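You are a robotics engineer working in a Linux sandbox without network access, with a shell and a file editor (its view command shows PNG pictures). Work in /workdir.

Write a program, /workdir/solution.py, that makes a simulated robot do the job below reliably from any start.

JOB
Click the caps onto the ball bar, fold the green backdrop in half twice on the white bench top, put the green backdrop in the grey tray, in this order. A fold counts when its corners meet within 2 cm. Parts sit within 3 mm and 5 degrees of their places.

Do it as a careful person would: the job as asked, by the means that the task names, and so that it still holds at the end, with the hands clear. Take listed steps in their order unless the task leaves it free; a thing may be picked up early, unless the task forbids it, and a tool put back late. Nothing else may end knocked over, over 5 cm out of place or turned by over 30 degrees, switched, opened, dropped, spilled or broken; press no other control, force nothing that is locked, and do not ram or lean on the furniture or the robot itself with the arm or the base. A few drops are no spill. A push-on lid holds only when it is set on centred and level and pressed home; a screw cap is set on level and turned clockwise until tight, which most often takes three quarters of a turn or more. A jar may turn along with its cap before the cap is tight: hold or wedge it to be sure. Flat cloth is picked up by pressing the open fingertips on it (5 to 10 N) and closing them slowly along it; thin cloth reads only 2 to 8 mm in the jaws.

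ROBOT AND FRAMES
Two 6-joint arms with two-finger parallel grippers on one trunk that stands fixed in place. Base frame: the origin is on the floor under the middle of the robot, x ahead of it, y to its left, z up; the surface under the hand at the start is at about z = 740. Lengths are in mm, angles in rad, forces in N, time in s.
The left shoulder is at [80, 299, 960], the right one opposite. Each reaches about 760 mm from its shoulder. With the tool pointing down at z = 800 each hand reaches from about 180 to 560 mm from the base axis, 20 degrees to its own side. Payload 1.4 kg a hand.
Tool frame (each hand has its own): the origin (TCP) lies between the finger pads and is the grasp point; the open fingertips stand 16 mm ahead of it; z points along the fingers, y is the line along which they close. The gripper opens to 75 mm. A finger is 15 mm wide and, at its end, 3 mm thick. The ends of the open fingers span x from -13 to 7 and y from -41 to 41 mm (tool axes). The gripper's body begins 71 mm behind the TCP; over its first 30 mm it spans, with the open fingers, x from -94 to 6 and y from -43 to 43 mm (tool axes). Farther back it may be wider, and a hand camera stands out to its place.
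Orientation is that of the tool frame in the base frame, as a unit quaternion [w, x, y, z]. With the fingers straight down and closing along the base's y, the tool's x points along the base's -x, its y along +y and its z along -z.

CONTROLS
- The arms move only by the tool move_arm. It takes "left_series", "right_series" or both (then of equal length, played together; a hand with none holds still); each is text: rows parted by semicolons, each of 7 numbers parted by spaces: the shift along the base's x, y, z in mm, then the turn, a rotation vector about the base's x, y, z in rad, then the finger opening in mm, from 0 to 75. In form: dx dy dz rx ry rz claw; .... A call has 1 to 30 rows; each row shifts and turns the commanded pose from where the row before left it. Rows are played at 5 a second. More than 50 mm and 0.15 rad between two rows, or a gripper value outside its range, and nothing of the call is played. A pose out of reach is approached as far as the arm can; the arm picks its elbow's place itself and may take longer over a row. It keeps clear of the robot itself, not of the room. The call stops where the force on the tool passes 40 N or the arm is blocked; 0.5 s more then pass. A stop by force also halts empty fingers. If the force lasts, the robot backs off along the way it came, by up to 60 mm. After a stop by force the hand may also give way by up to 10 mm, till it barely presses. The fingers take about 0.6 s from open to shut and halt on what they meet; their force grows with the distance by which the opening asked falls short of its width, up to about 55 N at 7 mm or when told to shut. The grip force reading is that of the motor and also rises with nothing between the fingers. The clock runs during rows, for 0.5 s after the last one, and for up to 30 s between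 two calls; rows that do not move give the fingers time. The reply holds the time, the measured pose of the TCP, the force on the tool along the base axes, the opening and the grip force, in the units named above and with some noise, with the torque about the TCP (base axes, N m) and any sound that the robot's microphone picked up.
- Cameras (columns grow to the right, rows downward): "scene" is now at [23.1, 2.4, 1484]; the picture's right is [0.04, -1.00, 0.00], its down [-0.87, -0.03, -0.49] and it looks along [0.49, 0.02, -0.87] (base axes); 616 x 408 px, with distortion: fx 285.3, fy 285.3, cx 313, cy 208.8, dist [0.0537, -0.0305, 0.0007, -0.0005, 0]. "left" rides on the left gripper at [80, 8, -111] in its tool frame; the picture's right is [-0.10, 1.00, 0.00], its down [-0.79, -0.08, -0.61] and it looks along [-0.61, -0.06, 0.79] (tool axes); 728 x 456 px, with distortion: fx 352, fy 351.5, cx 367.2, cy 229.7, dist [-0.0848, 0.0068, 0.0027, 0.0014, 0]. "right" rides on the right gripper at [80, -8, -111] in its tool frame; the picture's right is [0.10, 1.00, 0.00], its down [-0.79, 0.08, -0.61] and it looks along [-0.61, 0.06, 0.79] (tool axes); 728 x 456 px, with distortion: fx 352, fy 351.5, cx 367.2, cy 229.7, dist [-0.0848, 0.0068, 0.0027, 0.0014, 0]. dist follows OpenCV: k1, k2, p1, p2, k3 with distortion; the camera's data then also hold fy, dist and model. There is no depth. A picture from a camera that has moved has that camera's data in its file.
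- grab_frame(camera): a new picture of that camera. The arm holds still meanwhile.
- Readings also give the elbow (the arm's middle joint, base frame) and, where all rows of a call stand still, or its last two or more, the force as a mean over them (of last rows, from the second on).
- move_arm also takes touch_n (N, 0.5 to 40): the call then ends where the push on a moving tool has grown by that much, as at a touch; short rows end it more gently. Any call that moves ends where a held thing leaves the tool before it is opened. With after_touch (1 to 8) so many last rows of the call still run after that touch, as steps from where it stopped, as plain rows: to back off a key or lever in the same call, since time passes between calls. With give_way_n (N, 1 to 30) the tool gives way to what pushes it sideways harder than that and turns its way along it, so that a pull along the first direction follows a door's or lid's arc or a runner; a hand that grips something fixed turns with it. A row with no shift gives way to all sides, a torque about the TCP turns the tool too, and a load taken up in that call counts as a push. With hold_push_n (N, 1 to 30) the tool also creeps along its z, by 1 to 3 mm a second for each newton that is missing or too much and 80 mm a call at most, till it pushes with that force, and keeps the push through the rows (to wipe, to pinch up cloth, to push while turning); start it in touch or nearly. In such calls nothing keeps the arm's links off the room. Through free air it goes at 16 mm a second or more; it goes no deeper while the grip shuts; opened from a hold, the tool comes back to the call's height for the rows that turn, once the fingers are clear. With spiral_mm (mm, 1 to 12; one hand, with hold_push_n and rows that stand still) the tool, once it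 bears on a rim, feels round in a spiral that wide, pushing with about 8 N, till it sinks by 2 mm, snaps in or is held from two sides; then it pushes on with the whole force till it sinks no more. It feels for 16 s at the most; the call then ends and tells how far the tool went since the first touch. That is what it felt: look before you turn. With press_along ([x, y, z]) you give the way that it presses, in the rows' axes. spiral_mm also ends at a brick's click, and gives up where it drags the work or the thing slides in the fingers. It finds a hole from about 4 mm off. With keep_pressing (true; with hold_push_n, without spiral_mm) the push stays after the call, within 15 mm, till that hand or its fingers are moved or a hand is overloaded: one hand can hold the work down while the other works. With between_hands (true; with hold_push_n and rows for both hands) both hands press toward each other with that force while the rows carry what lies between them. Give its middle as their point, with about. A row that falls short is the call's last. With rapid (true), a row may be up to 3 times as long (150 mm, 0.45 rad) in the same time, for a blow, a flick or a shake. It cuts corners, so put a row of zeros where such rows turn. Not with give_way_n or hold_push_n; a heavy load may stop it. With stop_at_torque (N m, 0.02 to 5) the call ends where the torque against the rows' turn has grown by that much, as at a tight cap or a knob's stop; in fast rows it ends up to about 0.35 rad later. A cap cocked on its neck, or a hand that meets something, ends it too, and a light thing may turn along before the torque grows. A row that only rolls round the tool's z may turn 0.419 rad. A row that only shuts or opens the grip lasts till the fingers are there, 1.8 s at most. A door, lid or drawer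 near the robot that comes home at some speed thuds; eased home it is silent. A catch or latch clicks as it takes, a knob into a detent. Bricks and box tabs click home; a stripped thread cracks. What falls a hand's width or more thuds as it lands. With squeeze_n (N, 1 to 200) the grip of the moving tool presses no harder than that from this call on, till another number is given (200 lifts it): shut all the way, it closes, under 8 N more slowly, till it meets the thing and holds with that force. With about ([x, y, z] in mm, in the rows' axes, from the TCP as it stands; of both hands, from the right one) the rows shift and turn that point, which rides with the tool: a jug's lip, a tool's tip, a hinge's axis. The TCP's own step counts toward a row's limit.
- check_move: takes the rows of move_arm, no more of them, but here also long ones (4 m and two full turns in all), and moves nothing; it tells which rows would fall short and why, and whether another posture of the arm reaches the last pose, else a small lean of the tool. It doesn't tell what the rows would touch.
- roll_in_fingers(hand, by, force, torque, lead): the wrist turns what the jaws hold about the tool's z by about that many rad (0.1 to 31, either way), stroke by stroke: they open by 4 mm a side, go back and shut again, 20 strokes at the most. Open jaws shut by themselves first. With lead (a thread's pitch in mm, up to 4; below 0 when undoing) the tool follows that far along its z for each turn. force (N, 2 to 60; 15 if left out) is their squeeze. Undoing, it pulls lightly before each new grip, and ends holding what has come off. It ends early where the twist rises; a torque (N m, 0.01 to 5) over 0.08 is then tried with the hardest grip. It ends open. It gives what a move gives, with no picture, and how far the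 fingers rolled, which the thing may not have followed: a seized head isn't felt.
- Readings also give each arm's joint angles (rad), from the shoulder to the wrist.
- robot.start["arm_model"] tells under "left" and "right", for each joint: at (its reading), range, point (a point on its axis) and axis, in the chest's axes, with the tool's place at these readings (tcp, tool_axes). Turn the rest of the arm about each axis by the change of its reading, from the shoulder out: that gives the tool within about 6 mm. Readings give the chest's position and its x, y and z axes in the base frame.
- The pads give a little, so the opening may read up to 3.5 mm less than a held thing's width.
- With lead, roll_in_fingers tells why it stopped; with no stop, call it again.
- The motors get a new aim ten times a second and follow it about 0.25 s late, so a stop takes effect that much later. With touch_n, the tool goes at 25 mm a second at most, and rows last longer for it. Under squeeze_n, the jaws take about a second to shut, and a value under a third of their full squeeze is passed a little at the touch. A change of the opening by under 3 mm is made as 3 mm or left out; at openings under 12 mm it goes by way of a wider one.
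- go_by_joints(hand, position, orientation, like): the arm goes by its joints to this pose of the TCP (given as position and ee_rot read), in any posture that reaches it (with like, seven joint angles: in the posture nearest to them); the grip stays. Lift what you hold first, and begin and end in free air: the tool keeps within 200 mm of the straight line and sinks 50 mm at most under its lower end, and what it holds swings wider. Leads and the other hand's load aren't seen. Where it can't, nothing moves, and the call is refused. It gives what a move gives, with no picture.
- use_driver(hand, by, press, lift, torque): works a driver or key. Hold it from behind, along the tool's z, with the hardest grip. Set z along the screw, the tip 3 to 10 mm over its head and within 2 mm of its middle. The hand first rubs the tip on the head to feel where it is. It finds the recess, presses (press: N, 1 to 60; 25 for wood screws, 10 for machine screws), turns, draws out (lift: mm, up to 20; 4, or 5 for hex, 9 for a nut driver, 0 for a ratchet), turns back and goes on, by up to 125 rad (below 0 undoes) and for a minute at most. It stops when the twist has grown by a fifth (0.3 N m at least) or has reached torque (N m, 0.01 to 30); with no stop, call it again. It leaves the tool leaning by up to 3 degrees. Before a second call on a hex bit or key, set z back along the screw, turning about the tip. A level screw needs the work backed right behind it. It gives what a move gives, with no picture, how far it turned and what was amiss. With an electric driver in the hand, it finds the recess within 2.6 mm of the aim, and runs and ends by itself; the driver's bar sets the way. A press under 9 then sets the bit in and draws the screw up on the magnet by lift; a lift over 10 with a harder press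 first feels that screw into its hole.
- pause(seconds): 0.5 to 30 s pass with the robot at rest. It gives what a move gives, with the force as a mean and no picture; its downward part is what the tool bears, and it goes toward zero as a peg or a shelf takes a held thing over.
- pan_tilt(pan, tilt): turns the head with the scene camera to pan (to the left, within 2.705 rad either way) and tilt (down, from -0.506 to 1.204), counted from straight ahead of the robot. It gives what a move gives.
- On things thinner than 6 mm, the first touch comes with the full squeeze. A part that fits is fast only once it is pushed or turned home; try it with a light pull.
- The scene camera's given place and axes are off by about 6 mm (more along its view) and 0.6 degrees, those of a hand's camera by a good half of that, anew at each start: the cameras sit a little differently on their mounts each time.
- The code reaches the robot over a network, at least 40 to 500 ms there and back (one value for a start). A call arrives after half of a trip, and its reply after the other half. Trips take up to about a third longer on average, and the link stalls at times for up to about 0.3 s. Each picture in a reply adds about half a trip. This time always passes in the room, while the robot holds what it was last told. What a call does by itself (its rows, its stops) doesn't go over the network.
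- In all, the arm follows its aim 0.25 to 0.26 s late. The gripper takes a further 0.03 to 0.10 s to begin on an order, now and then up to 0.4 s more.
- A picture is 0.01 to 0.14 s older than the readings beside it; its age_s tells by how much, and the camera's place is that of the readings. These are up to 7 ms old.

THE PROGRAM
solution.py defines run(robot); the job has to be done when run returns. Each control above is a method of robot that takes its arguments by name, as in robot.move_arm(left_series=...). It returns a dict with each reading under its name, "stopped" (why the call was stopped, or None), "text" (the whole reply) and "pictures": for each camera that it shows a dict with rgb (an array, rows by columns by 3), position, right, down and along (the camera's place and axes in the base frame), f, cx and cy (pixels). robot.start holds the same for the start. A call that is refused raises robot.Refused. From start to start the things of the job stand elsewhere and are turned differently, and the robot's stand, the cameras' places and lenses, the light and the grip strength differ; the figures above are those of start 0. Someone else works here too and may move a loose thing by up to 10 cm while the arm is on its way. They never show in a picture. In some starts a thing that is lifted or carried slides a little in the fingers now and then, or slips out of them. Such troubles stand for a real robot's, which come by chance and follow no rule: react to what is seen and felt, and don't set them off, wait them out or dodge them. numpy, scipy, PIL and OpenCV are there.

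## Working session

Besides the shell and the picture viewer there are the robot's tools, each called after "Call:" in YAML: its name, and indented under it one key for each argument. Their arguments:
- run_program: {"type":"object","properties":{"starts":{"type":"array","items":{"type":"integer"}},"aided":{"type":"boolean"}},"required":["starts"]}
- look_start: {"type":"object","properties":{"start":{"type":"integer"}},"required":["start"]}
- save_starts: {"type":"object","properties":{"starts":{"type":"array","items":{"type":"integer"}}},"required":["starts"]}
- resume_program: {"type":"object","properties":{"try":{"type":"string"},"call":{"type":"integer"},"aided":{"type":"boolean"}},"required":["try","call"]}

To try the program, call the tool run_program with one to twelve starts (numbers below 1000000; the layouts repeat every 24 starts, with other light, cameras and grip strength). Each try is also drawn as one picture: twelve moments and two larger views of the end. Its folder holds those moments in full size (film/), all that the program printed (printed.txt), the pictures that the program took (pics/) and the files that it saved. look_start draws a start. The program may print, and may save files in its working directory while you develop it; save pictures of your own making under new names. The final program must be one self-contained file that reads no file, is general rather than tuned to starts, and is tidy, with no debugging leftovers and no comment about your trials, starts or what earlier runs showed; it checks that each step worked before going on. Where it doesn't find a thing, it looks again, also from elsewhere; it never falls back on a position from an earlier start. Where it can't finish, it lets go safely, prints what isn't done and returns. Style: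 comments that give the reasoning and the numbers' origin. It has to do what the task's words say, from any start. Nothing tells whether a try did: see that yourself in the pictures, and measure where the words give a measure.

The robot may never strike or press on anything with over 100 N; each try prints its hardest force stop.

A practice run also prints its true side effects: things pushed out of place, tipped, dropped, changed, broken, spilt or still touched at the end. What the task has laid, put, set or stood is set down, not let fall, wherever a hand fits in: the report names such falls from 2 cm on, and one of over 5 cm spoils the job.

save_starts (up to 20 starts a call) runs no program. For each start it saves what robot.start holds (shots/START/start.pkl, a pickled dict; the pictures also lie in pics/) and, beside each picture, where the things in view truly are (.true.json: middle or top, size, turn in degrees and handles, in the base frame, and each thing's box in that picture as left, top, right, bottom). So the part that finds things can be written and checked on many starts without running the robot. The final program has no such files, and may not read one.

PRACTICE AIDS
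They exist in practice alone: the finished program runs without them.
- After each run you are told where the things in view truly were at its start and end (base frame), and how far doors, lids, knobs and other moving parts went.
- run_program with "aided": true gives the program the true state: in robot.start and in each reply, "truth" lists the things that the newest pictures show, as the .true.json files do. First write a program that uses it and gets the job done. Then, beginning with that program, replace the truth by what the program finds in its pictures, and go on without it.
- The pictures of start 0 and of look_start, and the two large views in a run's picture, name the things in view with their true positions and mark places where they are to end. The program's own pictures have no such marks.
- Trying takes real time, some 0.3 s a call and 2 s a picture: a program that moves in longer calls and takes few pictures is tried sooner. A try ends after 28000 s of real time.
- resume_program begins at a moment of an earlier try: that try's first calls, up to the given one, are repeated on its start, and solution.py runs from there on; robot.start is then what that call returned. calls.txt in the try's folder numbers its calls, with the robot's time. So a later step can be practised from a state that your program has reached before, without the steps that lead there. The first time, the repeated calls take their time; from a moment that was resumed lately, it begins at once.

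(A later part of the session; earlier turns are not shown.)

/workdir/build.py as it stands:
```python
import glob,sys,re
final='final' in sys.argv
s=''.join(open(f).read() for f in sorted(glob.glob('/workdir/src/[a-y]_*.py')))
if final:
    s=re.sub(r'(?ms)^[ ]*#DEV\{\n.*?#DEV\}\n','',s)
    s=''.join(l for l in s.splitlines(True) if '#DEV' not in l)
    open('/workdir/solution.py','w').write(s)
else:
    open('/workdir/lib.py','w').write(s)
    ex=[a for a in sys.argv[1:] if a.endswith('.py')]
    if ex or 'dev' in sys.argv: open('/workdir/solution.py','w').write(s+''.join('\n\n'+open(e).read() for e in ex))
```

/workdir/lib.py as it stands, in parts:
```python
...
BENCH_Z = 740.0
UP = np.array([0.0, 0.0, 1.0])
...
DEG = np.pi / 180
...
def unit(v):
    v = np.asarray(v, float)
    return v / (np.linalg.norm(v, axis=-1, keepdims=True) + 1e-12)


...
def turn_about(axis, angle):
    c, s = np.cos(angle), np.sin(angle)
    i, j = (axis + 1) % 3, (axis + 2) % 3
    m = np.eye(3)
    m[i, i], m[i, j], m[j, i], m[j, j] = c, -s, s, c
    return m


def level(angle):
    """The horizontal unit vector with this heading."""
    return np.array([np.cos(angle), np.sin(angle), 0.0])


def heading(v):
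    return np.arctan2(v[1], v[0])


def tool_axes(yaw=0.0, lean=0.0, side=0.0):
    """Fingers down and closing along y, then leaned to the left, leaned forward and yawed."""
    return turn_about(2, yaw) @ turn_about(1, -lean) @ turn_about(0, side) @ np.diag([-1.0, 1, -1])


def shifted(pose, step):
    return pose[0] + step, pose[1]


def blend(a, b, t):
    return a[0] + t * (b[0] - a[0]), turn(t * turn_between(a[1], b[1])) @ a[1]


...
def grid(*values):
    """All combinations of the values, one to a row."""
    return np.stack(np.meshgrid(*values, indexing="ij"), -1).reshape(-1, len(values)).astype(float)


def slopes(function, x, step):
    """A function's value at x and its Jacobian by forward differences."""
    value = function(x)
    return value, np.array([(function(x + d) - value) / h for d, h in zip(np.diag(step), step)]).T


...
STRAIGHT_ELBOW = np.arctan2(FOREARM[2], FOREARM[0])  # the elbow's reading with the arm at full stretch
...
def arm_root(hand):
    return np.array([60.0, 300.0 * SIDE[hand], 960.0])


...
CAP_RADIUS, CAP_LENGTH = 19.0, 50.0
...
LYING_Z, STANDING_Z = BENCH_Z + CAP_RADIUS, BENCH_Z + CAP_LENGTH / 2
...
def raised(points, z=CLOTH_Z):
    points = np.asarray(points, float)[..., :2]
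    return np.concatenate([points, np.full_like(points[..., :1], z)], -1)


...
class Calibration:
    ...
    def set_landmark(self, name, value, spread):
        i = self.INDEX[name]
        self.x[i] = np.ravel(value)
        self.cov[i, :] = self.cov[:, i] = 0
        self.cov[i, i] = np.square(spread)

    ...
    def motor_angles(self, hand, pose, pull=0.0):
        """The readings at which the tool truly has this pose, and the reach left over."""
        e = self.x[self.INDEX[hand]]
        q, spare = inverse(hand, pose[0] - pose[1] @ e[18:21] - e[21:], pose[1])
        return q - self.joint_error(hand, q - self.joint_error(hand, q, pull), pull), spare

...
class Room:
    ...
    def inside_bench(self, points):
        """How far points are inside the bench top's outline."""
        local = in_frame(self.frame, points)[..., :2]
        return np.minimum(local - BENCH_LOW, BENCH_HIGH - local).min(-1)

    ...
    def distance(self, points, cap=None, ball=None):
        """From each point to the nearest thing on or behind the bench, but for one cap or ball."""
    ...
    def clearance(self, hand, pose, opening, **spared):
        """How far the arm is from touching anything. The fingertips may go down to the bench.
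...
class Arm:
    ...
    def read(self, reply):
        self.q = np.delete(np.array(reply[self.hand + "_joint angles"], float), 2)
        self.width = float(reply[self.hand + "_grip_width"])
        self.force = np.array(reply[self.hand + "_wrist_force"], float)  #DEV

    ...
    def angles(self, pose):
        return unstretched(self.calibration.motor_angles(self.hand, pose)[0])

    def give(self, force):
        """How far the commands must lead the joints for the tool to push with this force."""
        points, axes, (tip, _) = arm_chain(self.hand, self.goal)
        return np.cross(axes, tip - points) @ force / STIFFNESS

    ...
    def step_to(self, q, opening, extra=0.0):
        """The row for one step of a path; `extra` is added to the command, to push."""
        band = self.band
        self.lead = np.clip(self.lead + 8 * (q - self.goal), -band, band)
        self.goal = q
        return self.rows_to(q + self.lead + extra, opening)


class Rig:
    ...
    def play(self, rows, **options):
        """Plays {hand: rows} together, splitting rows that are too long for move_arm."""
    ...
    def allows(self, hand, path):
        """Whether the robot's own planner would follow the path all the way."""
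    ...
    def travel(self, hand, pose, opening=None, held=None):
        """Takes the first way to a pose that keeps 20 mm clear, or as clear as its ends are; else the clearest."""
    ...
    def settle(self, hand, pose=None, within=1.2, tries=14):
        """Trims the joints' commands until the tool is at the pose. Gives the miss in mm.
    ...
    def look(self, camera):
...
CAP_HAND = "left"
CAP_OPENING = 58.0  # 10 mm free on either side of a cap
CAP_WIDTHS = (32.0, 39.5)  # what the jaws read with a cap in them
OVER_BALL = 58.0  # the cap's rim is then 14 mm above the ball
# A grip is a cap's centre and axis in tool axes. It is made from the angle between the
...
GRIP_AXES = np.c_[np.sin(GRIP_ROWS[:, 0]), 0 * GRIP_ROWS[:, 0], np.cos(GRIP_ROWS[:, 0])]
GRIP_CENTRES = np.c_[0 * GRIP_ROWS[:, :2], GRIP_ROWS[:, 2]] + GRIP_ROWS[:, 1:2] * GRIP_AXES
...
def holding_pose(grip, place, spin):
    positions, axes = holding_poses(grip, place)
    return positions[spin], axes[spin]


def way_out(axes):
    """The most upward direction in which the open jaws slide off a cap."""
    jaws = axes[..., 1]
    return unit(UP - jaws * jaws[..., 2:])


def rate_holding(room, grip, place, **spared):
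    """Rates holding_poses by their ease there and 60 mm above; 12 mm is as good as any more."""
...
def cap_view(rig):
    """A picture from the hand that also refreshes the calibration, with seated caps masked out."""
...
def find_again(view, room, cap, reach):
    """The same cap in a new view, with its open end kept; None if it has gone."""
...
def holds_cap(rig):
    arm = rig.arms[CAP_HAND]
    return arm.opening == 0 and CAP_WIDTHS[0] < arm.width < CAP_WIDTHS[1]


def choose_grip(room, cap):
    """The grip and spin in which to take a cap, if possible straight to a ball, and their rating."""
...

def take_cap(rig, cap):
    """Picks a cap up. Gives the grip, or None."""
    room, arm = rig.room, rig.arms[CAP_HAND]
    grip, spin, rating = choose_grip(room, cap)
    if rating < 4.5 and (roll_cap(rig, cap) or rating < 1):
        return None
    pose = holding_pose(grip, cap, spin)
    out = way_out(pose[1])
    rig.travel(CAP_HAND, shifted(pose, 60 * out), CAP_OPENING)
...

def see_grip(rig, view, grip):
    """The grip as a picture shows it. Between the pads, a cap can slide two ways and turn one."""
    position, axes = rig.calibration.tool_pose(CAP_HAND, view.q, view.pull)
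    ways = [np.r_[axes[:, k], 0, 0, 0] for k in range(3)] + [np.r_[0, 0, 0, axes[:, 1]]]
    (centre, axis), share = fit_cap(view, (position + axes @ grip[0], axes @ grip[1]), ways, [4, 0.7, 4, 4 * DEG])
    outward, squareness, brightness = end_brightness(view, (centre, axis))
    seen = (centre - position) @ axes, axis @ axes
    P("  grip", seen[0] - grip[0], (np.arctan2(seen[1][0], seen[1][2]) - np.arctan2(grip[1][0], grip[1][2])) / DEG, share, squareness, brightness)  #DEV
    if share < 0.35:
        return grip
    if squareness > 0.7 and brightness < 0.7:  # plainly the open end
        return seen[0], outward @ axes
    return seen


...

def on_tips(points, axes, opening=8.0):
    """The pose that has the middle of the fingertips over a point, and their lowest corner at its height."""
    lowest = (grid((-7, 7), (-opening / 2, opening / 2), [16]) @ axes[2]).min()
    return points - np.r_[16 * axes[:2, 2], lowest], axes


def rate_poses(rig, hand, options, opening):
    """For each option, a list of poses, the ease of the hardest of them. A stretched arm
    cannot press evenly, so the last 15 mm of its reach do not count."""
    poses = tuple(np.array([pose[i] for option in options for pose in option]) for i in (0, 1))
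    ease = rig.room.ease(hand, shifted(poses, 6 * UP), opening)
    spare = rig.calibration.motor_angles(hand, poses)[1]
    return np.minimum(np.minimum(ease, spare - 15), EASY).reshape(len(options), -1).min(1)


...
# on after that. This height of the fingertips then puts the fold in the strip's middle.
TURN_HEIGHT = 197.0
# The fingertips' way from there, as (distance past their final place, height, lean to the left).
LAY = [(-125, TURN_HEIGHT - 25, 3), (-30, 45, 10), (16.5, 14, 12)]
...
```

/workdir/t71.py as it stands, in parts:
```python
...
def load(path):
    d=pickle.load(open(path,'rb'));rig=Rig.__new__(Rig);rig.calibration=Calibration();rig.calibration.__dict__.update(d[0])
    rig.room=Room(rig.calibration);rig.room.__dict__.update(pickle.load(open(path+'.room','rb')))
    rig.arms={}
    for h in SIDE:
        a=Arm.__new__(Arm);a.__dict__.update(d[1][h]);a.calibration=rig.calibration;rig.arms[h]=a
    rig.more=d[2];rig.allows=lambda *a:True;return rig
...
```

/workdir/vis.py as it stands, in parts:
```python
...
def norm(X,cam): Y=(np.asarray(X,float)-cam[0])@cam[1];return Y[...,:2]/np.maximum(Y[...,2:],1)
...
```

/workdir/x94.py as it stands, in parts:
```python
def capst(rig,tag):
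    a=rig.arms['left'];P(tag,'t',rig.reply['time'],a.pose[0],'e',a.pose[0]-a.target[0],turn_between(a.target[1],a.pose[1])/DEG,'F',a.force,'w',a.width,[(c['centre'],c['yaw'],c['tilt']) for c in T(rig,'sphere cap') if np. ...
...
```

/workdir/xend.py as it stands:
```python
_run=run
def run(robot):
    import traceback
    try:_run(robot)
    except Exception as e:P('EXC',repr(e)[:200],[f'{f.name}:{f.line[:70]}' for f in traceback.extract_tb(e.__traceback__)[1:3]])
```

```bash
cd /workdir; rm -rf src_bak_1805; cp -r src src_bak_1805; python3 - <<'E'
import re
p='src/d_caps.py'
s=open(p).read()
a=s.index('def take_cap(');b=s.index('def see_grip(')
new='''def ease_to(rig, pose):
    """Moves on slowly and trims the pose. A nearly straight arm is not trimmed: it would answer
    with jumps of a cm or two, which knock a cap away."""
    steady = rig.arms[CAP_HAND].angles(pose)[2] > STRAIGHT_ELBOW + 0.5
    rig.line(CAP_HAND, pose, step=6 if steady else 3)
    if steady:
        rig.settle(CAP_HAND, pose, within=2.5)


def take_cap(rig, cap):
    """Picks a cap up. Gives the grip, or None."""
    room, arm = rig.room, rig.arms[CAP_HAND]
    grip, spin, rating = choose_grip(room, cap)
    if rating < 4.5 and (shove_cap(rig, cap) or rating < 1):
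        return None
    pose = holding_pose(grip, cap, spin)
    out = way_out(pose[1])
    rig.travel(CAP_HAND, shifted(pose, 60 * out), CAP_OPENING)
    rig.line(CAP_HAND, shifted(pose, 45 * out), step=8)
    seen = find_again(cap_view(rig), room, cap, 15)
    P("  above", seen and seen[0] - cap[0], seen and seen[1] @ cap[1])  #DEV
    if seen is None or np.linalg.norm(seen[0] - cap[0]) > 14 or seen[1] @ cap[1] < np.cos(12 * DEG):
        return None
    pose = holding_pose(grip, seen, spin)
    for height in (30, 6):
        ease_to(rig, shifted(pose, height * out))
    rig.line(CAP_HAND, pose, step=3)
    capst(rig, "  at")  #DEV
    rig.grip({CAP_HAND: 0}, rows=1)
    if not holds_cap(rig):
        rig.grip({CAP_HAND: CAP_OPENING}, rows=1)
    else:
        room.caps = [other for other in room.caps if other is not cap]
    rig.line(CAP_HAND, shifted(arm.target, 12 * out), shifted(pose, 60 * out), step=10)
    return grip if holds_cap(rig) else None


def plan_roll(room, cap, way):
    """A stroke of the shut fingers that rolls a cap this way: (first pose, last pose, opening, push), or None."""
    centre, axis = cap
    # The fingertips start behind the cap and as far below its crest as the reach allows.
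    behind, along, height = grid(np.arange(6, 35, 4), (-12, 0, 12), np.arange(20, 37, 2)).T
    tips = raised(centre, BENCH_Z) - behind[:, None] * way + along[:, None] * axis + height[:, None] * UP
    turns = grid(heading(centre - arm_root(CAP_HAND)) + np.array([-10, 0, 10]) * DEG, np.arange(30, 71, 4) * DEG,
                 np.arange(-90, 91, 30) * DEG)
    axes = np.array([tool_axes(yaw, lean) @ turn_about(2, roll) for yaw, lean, roll in turns])
    corners = axes @ np.array([[-7, -3, 16], [-7, 3, 16], [7, -3, 16], [7, 3, 16.0]]).T
    lowest = corners[np.arange(len(axes)), :, corners[:, 2].argmin(1)]
    positions, axes = (tips[:, None] - lowest).reshape(-1, 3), np.tile(axes, (len(tips), 1, 1))
    ease = room.ease(CAP_HAND, (positions, axes), 0)
    for shift in (30 * way, 60 * way):
        some = ease > 0
        ease[some] = np.minimum(ease[some], room.ease(CAP_HAND, (positions[some] + shift, axes[some]), 0, cap=cap))
    cost = np.repeat(0.7 * height + 0.15 * np.abs(along), len(turns))
    k = np.where(ease > 1, np.minimum(ease, 4) - cost, -np.inf).argmax()
    P("  roll", way, ease[k], behind[k // len(turns)], along[k // len(turns)], height[k // len(turns)], turns[k % len(turns)] / DEG)  #DEV
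    return ((positions[k], axes[k]), (positions[k] + 60 * way, axes[k]), 0, 0) if ease[k] > 1 else None


def plan_slide(room, cap, way):
    """A stroke, as from plan_roll, that slides a cap along its axis under fingertips pressed astride it.

    They stand higher than for a grip, so the hand can lean more and reach some 25 mm farther.
    """
    tips = cap[0] + 6 * way + np.sqrt(CAP_RADIUS ** 2 - (ASTRIDE / 2) ** 2) * UP
    # (The jaws' turn from square to the cap, first lean, and how much of it is given up on the way.)
    turns = grid(np.r_[-24:25:8, 156:205:8], np.arange(-60, 71, 3), (0, 12)) * DEG
    strokes = [[on_tips(tips + 55 * t * way, tool_axes(heading(way) + skew, lean - t * less), ASTRIDE)
                for skew, lean, less in turns] for t in (0, 0.5, 1)]
    ease = np.min([room.ease(CAP_HAND, tuple(map(np.array, zip(*poses))), ASTRIDE, cap=cap) for poses in strokes], 0)
    k = (np.minimum(ease, 12) - 15 * np.abs(np.sin(turns[:, 0])) - np.abs(turns[:, 1])).argmax()
    P("  slide", way, ease[k], turns[k] / DEG)  #DEV
    return (strokes[0][k], strokes[-1][k], ASTRIDE, 3) if ease[k] > 1 else None


def plan_shove(room, cap):
    """The stroke that leaves a cap easiest to take and nearest to the middle of the arm's reach, or None."""
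    centre, axis = cap
    lying = abs(axis[2]) < 0.7
    across = unit(np.cross(UP, axis)) if lying else level(heading(centre - arm_root(CAP_HAND)))
    choices = []
    for plan, line in [(plan_roll, across)] + [(plan_slide, level(heading(axis)))] * int(lying):
        for way in (line, -line):
            later = centre + 45 * way
            before, after = (abs(np.linalg.norm((spot - arm_root(CAP_HAND))[:2]) - 450) for spot in (centre, later))
            room_left = room.inside_bench(centre + 80 * way) > 25 and room.distance(later, cap=cap) > 28
            if room_left and after < before + 10:
                rating = rate_holding(room, (GRIP_CENTRES, GRIP_AXES), (later, axis), cap=cap).max()
                choices.append((rating - 0.2 * after, plan, way))
    P("  shove", [(round(c[0], 1), c[1].__name__, c[2][:2]) for c in choices])  #DEV
    choices.sort(key=lambda choice: -choice[0])
    return next(filter(None, (plan(room, cap, way) for _, plan, way in choices)), None)


def shove_cap(rig, cap):
    """Moves a cap that is hard to reach. False if there is no way to."""
    stroke = plan_shove(rig.room, cap)
    if stroke is None:
        return False
    arm, (first, last, opening, push) = rig.arms[CAP_HAND], stroke
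    rig.travel(CAP_HAND, shifted(first, 45 * UP), opening)
    ease_to(rig, shifted(first, 20 * UP))
    rig.line(CAP_HAND, first, step=3)
    capst(rig, "  hook")  #DEV
    rig.look(CAP_HAND)  #DEV
    steps = [(0, 0.3), (0, 0.6), *((t, 1) for t in np.linspace(0, 1, 21)), (1, 1), (1, 0.5)]  # slowly, or it runs on
    rig.play({CAP_HAND: [arm.step_to(arm.angles(blend(first, last, t)), opening, arm.give(-share * push * UP))
                         for t, share in steps]})
    rig.look(CAP_HAND)  #DEV
    capst(rig, "  shoved")  #DEV
    rig.line(CAP_HAND, shifted(last, 50 * UP), step=10)
    return True


'''
s=s[:a]+new+s[b:]
s=s.replace("OVER_BALL = 58.0","ASTRIDE = 30.0  # fingertips this far apart wedge a lying cap 12 mm above its axis\nOVER_BALL = 58.0")
open(p,'w').write(s)
# on_tips moves to the geometry
p='src/e_cloth.py'
s=open(p).read()
a=s.index('def on_tips(');b=s.index('def rate_poses(')
f=s[a:b];s=s[:a]+s[b:]
s=s.replace("TURN_HEIGHT = 197.0\n","TURN_HEIGHT = 199.5\n")
open(p,'w').write(s)
p='src/a_base.py'
s=open(p).read()
s=s.replace('def slopes(',f+'def slopes(')
open(p,'w').write(s)
E
python3 build.py; sed -n 55,62p src/a_base.py; cat > t82.py <<'E'
from t71 import *
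import lib,time
lib.P=print
for s in ('217_start13','217_start39'):
  rig=load(f'runs/{s}/caps1.pkl');room=rig.room;room.caps=[];room.capped={1,2,3};print(s)
  for c,a in [((780,318),35),((790,320),0),((800,330),15),((781,329),62),((750,345),55),((837,257),-30),((739,-40),-18)]:
    cap=(np.array([*c,LYING_Z]),level(a*DEG));room.caps=[cap];t=time.time();print(c,a);r=plan_shove(room,cap);print('   ->',r is not None,round(time.time()-t,1))
room.frame=np.array([383,340,room.frame[2]]);rig.calibration.set_landmark('bar',room.frame,[1,1,.01]);room.capped={1,2,3}
for a in (45,0,90,135):
    cap=(np.array([209,354,LYING_Z]),level(a*DEG));room.caps=[cap];print(a,plan_shove(room,cap) is not None)
E
python3 t82.py
```

```text
def tool_axes(yaw=0.0, lean=0.0, side=0.0):
    """Fingers down and closing along y, then leaned to the left, leaned forward and yawed."""
    return turn_about(2, yaw) @ turn_about(1, -lean) @ turn_about(0, side) @ np.diag([-1.0, 1, -1])


def shifted(pose, step):
217_start13
(780, 318) 35
  shove [(np.float64(-49.5), 'plan_roll', array([-0.6,  0.8])), (np.float64(-36.8), 'plan_slide', array([-0.8, -0.6]))]
  slide [-0.8 -0.6 -0. ] -4.390818610104134 [180.  66.  12.]
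  roll [-0.6  0.8  0. ] 3.2773224491282686 34.0 0.0 20.0 [ 1.4 66.  60. ]
   -> True 2.8
(790, 320) 0
  shove [(np.float64(-56.9), 'plan_roll', array([0., 1.])), (np.float64(-56.3), 'plan_roll', array([-0., -1.])), (np.float64(-47.2), 'plan_slide', array([-1., -0.]))]
  slide [-1. -0. -0.] 2.5744618092198834 [172.  60.   0.]
   -> True 0.5
(800, 330) 15
  shove [(np.float64(-56.5), 'plan_roll', array([-0.3,  1. ])), (np.float64(-49.4), 'plan_slide', array([-1. , -0.3]))]
  slide [-1.  -0.3 -0. ] -1.0319730535097733 [156.  63.  12.]
  roll [-0.3  1.   0. ] 4.014374904667875 30.0 0.0 20.0 [-7.7 66.  60. ]
   -> True 1.5
(781, 329) 62
  shove [(np.float64(-47.7), 'plan_roll', array([-0.9,  0.5])), (np.float64(-75.0), 'plan_slide', array([-0.5, -0.9]))]
  roll [-0.9  0.5  0. ] 3.5858752435542485 34.0 -12.0 28.0 [ 12.3  66.  -60. ]
   -> True 1.5
(750, 345) 55
  shove [(np.float64(-31.9), 'plan_roll', array([-0.8,  0.6])), (np.float64(-34.6), 'plan_slide', array([-0.6, -0.8]))]
  roll [-0.8  0.6  0. ] 4.020437014852842 34.0 0.0 22.0 [13.7 62.  30. ]
   -> True 4.3
(837, 257) -30
  shove [(np.float64(-62.6), 'plan_roll', array([-0.5, -0.9])), (np.float64(-57.9), 'plan_slide', array([-0.9,  0.5]))]
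  slide [-0.9  0.5 -0. ] -22.128360993006368 [204.  69.   0.]
  roll [-0.5 -0.9  0. ] -125.91288736516356 6.0 -12.0 20.0 [-13.2  30.  -90. ]
   -> False 0.2
(739, -40) -18
  shove [(np.float64(-61.1), 'plan_roll', array([0.3, 1. ])), (np.float64(-64.2), 'plan_roll', array([-0.3, -1. ])), (np.float64(-53.1), 'plan_slide', array([-1. ,  0.3]))]
  slide [-1.   0.3 -0. ] -3.8840516661946367 [180.  69.  12.]
  roll [ 0.3  1.  -0. ] 4.188374762601661 26.0 -12.0 20.0 [-36.6  66.   90. ]
   -> True 0.6
217_start39
(780, 318) 35
  shove [(np.float64(-49.8), 'plan_roll', array([-0.6,  0.8])), (np.float64(-38.3), 'plan_slide', array([-0.8, -0.6]))]
  slide [-0.8 -0.6 -0. ] -2.2401399335913084 [172.  66.  12.]
  roll [-0.6  0.8  0. ] 4.023486145645416 34.0 -12.0 20.0 [-8.6 66.  60. ]
   -> True 1.5
(790, 320) 0
  shove [(np.float64(-57.0), 'plan_roll', array([0., 1.])), (np.float64(-56.4), 'plan_roll', array([-0., -1.])), (np.float64(-45.1), 'plan_slide', array([-1., -0.]))]
  slide [-1. -0. -0.] -1.0504133685714123 [172.  63.  12.]
  roll [-0. -1. -0.] 4.728157147399855 26.0 0.0 20.0 [ 11.6  66.  -60. ]
   -> True 1.8
(800, 330) 15
  shove [(np.float64(-56.6), 'plan_roll', array([-0.3,  1. ])), (np.float64(-49.6), 'plan_slide', array([-1. , -0.3]))]
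  slide [-1.  -0.3 -0. ] -5.674059008417245 [164.  66.  12.]
  roll [-0.3  1.   0. ] 3.8995266812805767 30.0 -12.0 20.0 [-7.7 66.  60. ]
   -> True 0.7
(781, 329) 62
  shove [(np.float64(-50.2), 'plan_roll', array([-0.9,  0.5])), (np.float64(-86.5), 'plan_slide', array([-0.5, -0.9]))]
  roll [-0.9  0.5  0. ] 3.2680960907626577 34.0 -12.0 30.0 [ 12.3  70.  -60. ]
   -> True 0.7
(750, 345) 55
  shove [(np.float64(-33.2), 'plan_roll', array([-0.8,  0.6])), (np.float64(-43.4), 'plan_slide', array([-0.6, -0.8]))]
  roll [-0.8  0.6  0. ] 3.0417123741818557 34.0 -12.0 20.0 [ 3.7 58.  60. ]
   -> True 3.2
(837, 257) -30
  shove [(np.float64(-69.1), 'plan_roll', array([-0.5, -0.9])), (np.float64(-58.4), 'plan_slide', array([-0.9,  0.5]))]
  slide [-0.9  0.5 -0. ] -33.69142537224195 [204.  69.   0.]
  roll [-0.5 -0.9  0. ] -137.78467966860444 6.0 -12.0 20.0 [-13.2  30.  -90. ]
   -> False 0.2
(739, -40) -18
  shove [(np.float64(-61.1), 'plan_roll', array([0.3, 1. ])), (np.float64(-68.2), 'plan_roll', array([-0.3, -1. ])), (np.float64(-53.1), 'plan_slide', array([-1. ,  0.3]))]
  slide [-1.   0.3 -0. ] -14.17309701720626 [180.  69.  12.]
  roll [ 0.3  1.  -0. ] 1.859381408778404 26.0 -12.0 20.0 [-36.6  70.   90. ]
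   -> True 0.3
  shove []
45 False
  shove []
0 False
  shove []
90 False
  shove []
135 False
```

```bash
cd /workdir; cat > t83.py <<'E'
from t71 import *
import lib,time
lib.P=print
for s in ('217_start13','217_start39'):
  rig=load(f'runs/{s}/caps1.pkl');room=rig.room;room.caps=[];room.capped={1,2,3};print(s)
  for c,a in [((780,318),35),((790,320),0)]:
    cap=(np.array([*c,LYING_Z]),level(a*DEG));room.caps=[cap];way=-cap[1]
    for gone in (6,50):
     for skew in (-24,-12,0,12,24):
      o=[]
      for lean in range(45,71,4):
        p,R=on_tips(cap[0]+gone*way+11.7*UP,tool_axes((a+skew)*DEG,lean*DEG),30);p=p[None];R=R[None]
        q,sp=rig.calibration.motor_angles('left',(p,R));cl=room.clearance('left',(p,R),30,cap=cap)
        o.append(f'{lean}:{sp[0]:.0f}/{cl[0]:.0f}')
      if s.endswith('13'):print(c,a,'gone',gone,'skew',skew,' '.join(o))
E
python3 t83.py
```

```text
217_start13
(780, 318) 35 gone 6 skew -24 45:-38/-10 49:-23/-12 53:-10/-14 57:3/-14 61:14/-14 65:24/-19 69:32/-19
(780, 318) 35 gone 6 skew -12 45:-46/8 49:-32/6 53:-19/6 57:-7/1 61:3/-6 65:13/-8 69:21/-19
(780, 318) 35 gone 6 skew 0 45:-61/38 49:-49/36 53:-37/25 57:-26/14 61:-15/3 65:-6/-8 69:1/-19
(780, 318) 35 gone 6 skew 12 45:-82/41 49:-72/36 53:-61/25 57:-52/14 61:-43/3 65:-34/-8 69:-27/-19
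(780, 318) 35 gone 6 skew 24 45:-109/41 49:-102/36 53:-94/25 57:-87/14 61:-79/3 65:-72/-8 69:-65/-19
(780, 318) 35 gone 50 skew -24 45:-3/-19 49:12/-19 53:25/-18 57:38/-18 61:49/-18 65:59/-22 69:67/-23
(780, 318) 35 gone 50 skew -12 45:-12/13 49:1/13 53:14/14 57:26/14 61:37/3 65:46/-8 69:54/-19
(780, 318) 35 gone 50 skew 0 45:-29/41 49:-16/36 53:-5/25 57:6/14 61:16/3 65:25/-8 69:33/-19
(780, 318) 35 gone 50 skew 12 45:-51/41 49:-41/36 53:-31/25 57:-22/14 61:-13/3 65:-5/-8 69:3/-19
(780, 318) 35 gone 50 skew 24 45:-79/41 49:-72/36 53:-65/25 57:-59/14 61:-52/3 65:-45/-8 69:-39/-19
(790, 320) 0 gone 6 skew -24 45:-59/41 49:-46/36 53:-33/25 57:-21/14 61:-11/3 65:-1/-8 69:7/-19
(790, 320) 0 gone 6 skew -12 45:-49/41 49:-34/36 53:-21/25 57:-9/14 61:3/3 65:12/-8 69:21/-19
(790, 320) 0 gone 6 skew 0 45:-45/12 49:-30/11 53:-16/10 57:-4/4 61:8/-2 65:18/-8 69:26/-19
(790, 320) 0 gone 6 skew 12 45:-47/-1 49:-33/-3 53:-19/-4 57:-6/-5 61:5/-8 65:15/-9 69:23/-19
(790, 320) 0 gone 6 skew 24 45:-56/14 49:-42/13 53:-29/12 57:-17/6 61:-6/1 65:3/-8 69:11/-19
(790, 320) 0 gone 50 skew -24 45:-16/41 49:-2/36 53:10/25 57:22/14 61:33/3 65:42/-8 69:50/-19
(790, 320) 0 gone 50 skew -12 45:-5/27 49:9/28 53:23/25 57:35/14 61:46/3 65:56/-8 69:64/-19
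(790, 320) 0 gone 50 skew 0 45:-1/-5 49:14/-5 53:28/-5 57:40/-5 61:52/-6 65:62/-8 69:70/-19
(790, 320) 0 gone 50 skew 12 45:-3/-21 49:11/-32 53:25/-36 57:38/-36 61:49/-33 65:59/-26 69:67/-37
(790, 320) 0 gone 50 skew 24 45:-12/-14 49:2/-14 53:15/-14 57:27/-14 61:38/-14 65:47/-18 69:55/-19
217_start39
```

```bash
cd /workdir; python3 - <<'E'
p='src/d_caps.py'
s=open(p).read()
a=s.index('def plan_slide(');b=s.index('def plan_shove(')
s=s[:a]+'''def plan_slide(room, cap, way):
    """A stroke, as from plan_roll, that slides a cap along its axis under fingertips pressed astride it.

    They stand higher than for a grip, so the hand can lean more and reach some 15 mm farther.
    """
    tips = cap[0] + 13 * way + np.sqrt(CAP_RADIUS ** 2 - (ASTRIDE / 2) ** 2) * UP
    # (The jaws' turn from square to the cap, the first lean, and how much of it is given up on the way.)
    turns = grid(np.r_[-20:21:5, 160:201:5], np.arange(-60, 65, 2), (0, 8)) * DEG
    strokes = [[on_tips(tips + 45 * t * way, tool_axes(heading(way) + skew, lean - t * less), ASTRIDE)
                for skew, lean, less in turns] for t in (0, 0.5, 1)]
    ease = np.min([room.ease(CAP_HAND, tuple(map(np.array, zip(*poses))), ASTRIDE, cap=cap) for poses in strokes], 0)
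    k = (np.minimum(ease, 8) - 10 * np.abs(np.sin(turns[:, 0])) - np.abs(turns[:, 1])).argmax()
    P("  slide", way, ease[k], turns[k] / DEG)  #DEV
    return (strokes[0][k], strokes[-1][k], ASTRIDE, 3) if ease[k] > 0 else None


'''+s[b:]
s=s.replace("room.distance(later, cap=cap) > 28","room.distance(later, cap=cap) > CAP_RADIUS + 4")
open(p,'w').write(s)
E
python3 build.py; python3 t82.py | grep -v "shove\|roll"
```

```text
217_start13
(780, 318) 35
  slide [-0.8 -0.6 -0. ] -0.12577110014240134 [175.  62.   0.]
   -> True 2.8
(790, 320) 0
  slide [-1. -0. -0.] 5.379871486935599 [175.  60.   0.]
   -> True 0.6
(800, 330) 15
  slide [-1.  -0.3 -0. ] 0.0922020309446907 [160.  60.   0.]
   -> True 0.5
(781, 329) 62
   -> True 1.6
(750, 345) 55
   -> True 4.5
(837, 257) -30
  slide [-0.9  0.5 -0. ] -28.164559171419114 [200.  64.   0.]
   -> False 0.3
(739, -40) -18
  slide [-1.   0.3 -0. ] -6.080444015898706 [175.  64.   0.]
   -> True 0.7
217_start39
(780, 318) 35
  slide [-0.8 -0.6 -0. ] -3.074253590881426 [170.  62.   0.]
   -> True 1.8
(790, 320) 0
  slide [-1. -0. -0.] -0.12577110014240134 [175.  62.   0.]
   -> True 2.0
(800, 330) 15
  slide [-1.  -0.3 -0. ] -1.0714055776600162 [160.  64.   8.]
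   -> True 0.9
(781, 329) 62
   -> True 0.7
(750, 345) 55
   -> True 3.4
(837, 257) -30
  slide [-0.9  0.5 -0. ] -39.69066263366528 [200.  64.   0.]
   -> False 0.3
(739, -40) -18
  slide [-1.   0.3 -0. ] -16.435148626887212 [175.  64.   0.]
   -> True 0.5
  slide [0.7 0.7 0. ] 9.007028044412095 [  0. -22.   0.]
45 True
0 False
90 False
135 False
```

```bash
cd /workdir && ls src && cat b.sh && cat build.py && wc -l src/*.py && diff -r src src_bak_1805
```

```text
a_base.py
b_vision.py
b_zroom.py
c_motion.py
d_caps.py
e_cloth.py
f_main.py
#!/bin/bash
cd /workdir; rm -f cnt; python3 build.py xdev2.py $@ xend.py
import glob,sys,re
final='final' in sys.argv
s=''.join(open(f).read() for f in sorted(glob.glob('/workdir/src/[a-y]_*.py')))
if final:
    s=re.sub(r'(?ms)^[ ]*#DEV\{\n.*?#DEV\}\n','',s)
    s=''.join(l for l in s.splitlines(True) if '#DEV' not in l)
    open('/workdir/solution.py','w').write(s)
else:
    open('/workdir/lib.py','w').write(s)
    ex=[a for a in sys.argv[1:] if a.endswith('.py')]
    if ex or 'dev' in sys.argv: open('/workdir/solution.py','w').write(s+''.join('\n\n'+open(e).read() for e in ex))
   165 src/a_base.py
   725 src/b_vision.py
   122 src/b_zroom.py
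   426 src/c_motion.py
   445 src/d_caps.py
   606 src/e_cloth.py
    25 src/f_main.py
  2514 total
diff -r src/a_base.py src_bak_1805/a_base.py
92,97d91
< def on_tips(points, axes, opening=8.0):
<     """The pose that has the middle of the fingertips over a point, and their lowest corner at its height."""
<     lowest = (grid((-7, 7), (-opening / 2, opening / 2), [16]) @ axes[2]).min()
<     return points - np.r_[16 * axes[:2, 2], lowest], axes
< 
< 
diff -r src/d_caps.py src_bak_1805/d_caps.py
12d11
< ASTRIDE = 30.0  # fingertips this far apart wedge a lying cap 12 mm above its axis
193,201d191
< def ease_to(rig, pose):
<     """Moves on slowly and trims the pose. A nearly straight arm is not trimmed: it would answer
<     with jumps of a cm or two, which knock a cap away."""
<     steady = rig.arms[CAP_HAND].angles(pose)[2] > STRAIGHT_ELBOW + 0.5
<     rig.line(CAP_HAND, pose, step=6 if steady else 3)
<     if steady:
<         rig.settle(CAP_HAND, pose, within=2.5)
< 
< 
206c196
<     if rating < 4.5 and (shove_cap(rig, cap) or rating < 1):
---
>     if rating < 4.5 and (roll_cap(rig, cap) or rating < 1):
216a207,208
>     # A nearly straight arm answers trimming with jumps of a cm or two, which would knock the cap away.
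>     steady = arm.angles(pose)[2] > STRAIGHT_ELBOW + 0.5
218c210,213
<         ease_to(rig, shifted(pose, height * out))
---
>         rig.line(CAP_HAND, shifted(pose, height * out), step=6 if steady else 3)
>         capst(rig, "  h%d q2 %.2f" % (height, arm.q[2])) if not steady else 0  #DEV
>         if steady:
>             rig.settle(CAP_HAND, shifted(pose, height * out), within=2.5)
230,231c225,226
< def plan_roll(room, cap, way):
<     """A stroke of the shut fingers that rolls a cap this way: (first pose, last pose, opening, push), or None."""
---
> def plan_roll(room, cap):
>     """A stroke of the shut fingers that rolls a cap to where it is easier to take: its first pose and its shift."""
232a228,237
>     outward = level(heading(centre - arm_root(CAP_HAND)))
>     across = unit(np.cross(UP, axis)) if abs(axis[2]) < 0.7 else outward
> 
>     def gain(way):
>         later = centre + 40 * way, axis
>         if room.inside_bench(centre + 80 * way) < 25 or room.distance(later[0], cap=cap) < 28:
>             return -np.inf
>         return rate_holding(room, (GRIP_CENTRES, GRIP_AXES), later, cap=cap).max() - 2 * way @ outward
> 
>     way = max((across, -across), key=gain)
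236c241
<     turns = grid(heading(centre - arm_root(CAP_HAND)) + np.array([-10, 0, 10]) * DEG, np.arange(30, 71, 4) * DEG,
---
>     turns = grid(heading(outward) + np.array([-10, 0, 10]) * DEG, np.arange(30, 71, 4) * DEG,
247,250c252,255
<     k = np.where(ease > 1, np.minimum(ease, 4) - cost, -np.inf).argmax()
<     P("  roll", way, ease[k], behind[k // len(turns)], along[k // len(turns)], height[k // len(turns)], turns[k % len(turns)] / DEG)  #DEV
<     return ((positions[k], axes[k]), (positions[k] + 60 * way, axes[k]), 0, 0) if ease[k] > 1 else None
< 
---
>     merit = np.where(ease > 1, np.minimum(ease, 4) - cost, -np.inf)
>     k = merit.argmax()
>     P("  roll", way, gain(way), gain(-way), ease[k], behind[k // len(turns)], along[k // len(turns)], height[k // len(turns)], turns[k % len(turns)] / DEG)  #DEV
>     return ((positions[k], axes[k]), 60 * way) if np.isfinite(merit[k] + gain(way)) else None
252,253d256
< def plan_slide(room, cap, way):
<     """A stroke, as from plan_roll, that slides a cap along its axis under fingertips pressed astride it.
255,289c258,260
<     They stand higher than for a grip, so the hand can lean more and reach some 15 mm farther.
<     """
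<     tips = cap[0] + 13 * way + np.sqrt(CAP_RADIUS ** 2 - (ASTRIDE / 2) ** 2) * UP
<     # (The jaws' turn from square to the cap, the first lean, and how much of it is given up on the way.)
<     turns = grid(np.r_[-20:21:5, 160:201:5], np.arange(-60, 65, 2), (0, 8)) * DEG
<     strokes = [[on_tips(tips + 45 * t * way, tool_axes(heading(way) + skew, lean - t * less), ASTRIDE)
<                 for skew, lean, less in turns] for t in (0, 0.5, 1)]
<     ease = np.min([room.ease(CAP_HAND, tuple(map(np.array, zip(*poses))), ASTRIDE, cap=cap) for poses in strokes], 0)
<     k = (np.minimum(ease, 8) - 10 * np.abs(np.sin(turns[:, 0])) - np.abs(turns[:, 1])).argmax()
<     P("  slide", way, ease[k], turns[k] / DEG)  #DEV
<     return (strokes[0][k], strokes[-1][k], ASTRIDE, 3) if ease[k] > 0 else None
< 
< 
< def plan_shove(room, cap):
<     """The stroke that leaves a cap easiest to take and nearest to the middle of the arm's reach, or None."""
<     centre, axis = cap
<     lying = abs(axis[2]) < 0.7
<     across = unit(np.cross(UP, axis)) if lying else level(heading(centre - arm_root(CAP_HAND)))
<     choices = []
<     for plan, line in [(plan_roll, across)] + [(plan_slide, level(heading(axis)))] * int(lying):
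<         for way in (line, -line):
<             later = centre + 45 * way
<             before, after = (abs(np.linalg.norm((spot - arm_root(CAP_HAND))[:2]) - 450) for spot in (centre, later))
<             room_left = room.inside_bench(centre + 80 * way) > 25 and room.distance(later, cap=cap) > CAP_RADIUS + 4
<             if room_left and after < before + 10:
<                 rating = rate_holding(room, (GRIP_CENTRES, GRIP_AXES), (later, axis), cap=cap).max()
<                 choices.append((rating - 0.2 * after, plan, way))
<     P("  shove", [(round(c[0], 1), c[1].__name__, c[2][:2]) for c in choices])  #DEV
<     choices.sort(key=lambda choice: -choice[0])
<     return next(filter(None, (plan(room, cap, way) for _, plan, way in choices)), None)
< 
< 
< def shove_cap(rig, cap):
<     """Moves a cap that is hard to reach. False if there is no way to."""
<     stroke = plan_shove(rig.room, cap)
---
> def roll_cap(rig, cap):
>     """Rolls a cap that is hard to reach. False if there is no way to."""
>     stroke = plan_roll(rig.room, cap)
292,295c263,267
<     arm, (first, last, opening, push) = rig.arms[CAP_HAND], stroke
<     rig.travel(CAP_HAND, shifted(first, 45 * UP), opening)
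<     ease_to(rig, shifted(first, 20 * UP))
<     rig.line(CAP_HAND, first, step=3)
---
>     pose, shift = stroke
>     rig.travel(CAP_HAND, shifted(pose, 45 * UP), 0)
>     rig.line(CAP_HAND, shifted(pose, 20 * UP), step=5)
>     rig.settle(CAP_HAND, shifted(pose, 20 * UP), within=2.5, tries=5)
>     rig.line(CAP_HAND, pose, step=3)
298,300c270
<     steps = [(0, 0.3), (0, 0.6), *((t, 1) for t in np.linspace(0, 1, 21)), (1, 1), (1, 0.5)]  # slowly, or it runs on
<     rig.play({CAP_HAND: [arm.step_to(arm.angles(blend(first, last, t)), opening, arm.give(-share * push * UP))
<                          for t, share in steps]})
---
>     rig.line(CAP_HAND, shifted(pose, shift), step=3)  # slowly, or the cap would run on
302,303c272,273
<     capst(rig, "  shoved")  #DEV
<     rig.line(CAP_HAND, shifted(last, 50 * UP), step=10)
---
>     capst(rig, "  rolled")  #DEV
>     rig.line(CAP_HAND, shifted(pose, shift + 50 * UP), step=10)
diff -r src/e_cloth.py src_bak_1805/e_cloth.py
13a14,19
> def on_tips(points, axes, opening=8.0):
>     """The pose that has the middle of the fingertips over a point, and their lowest corner at its height."""
>     lowest = (grid((-7, 7), (-opening / 2, opening / 2), [16]) @ axes[2]).min()
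>     return points - np.r_[16 * axes[:2, 2], lowest], axes
> 
> 
333c339
< TURN_HEIGHT = 199.5
---
> TURN_HEIGHT = 197.0
```

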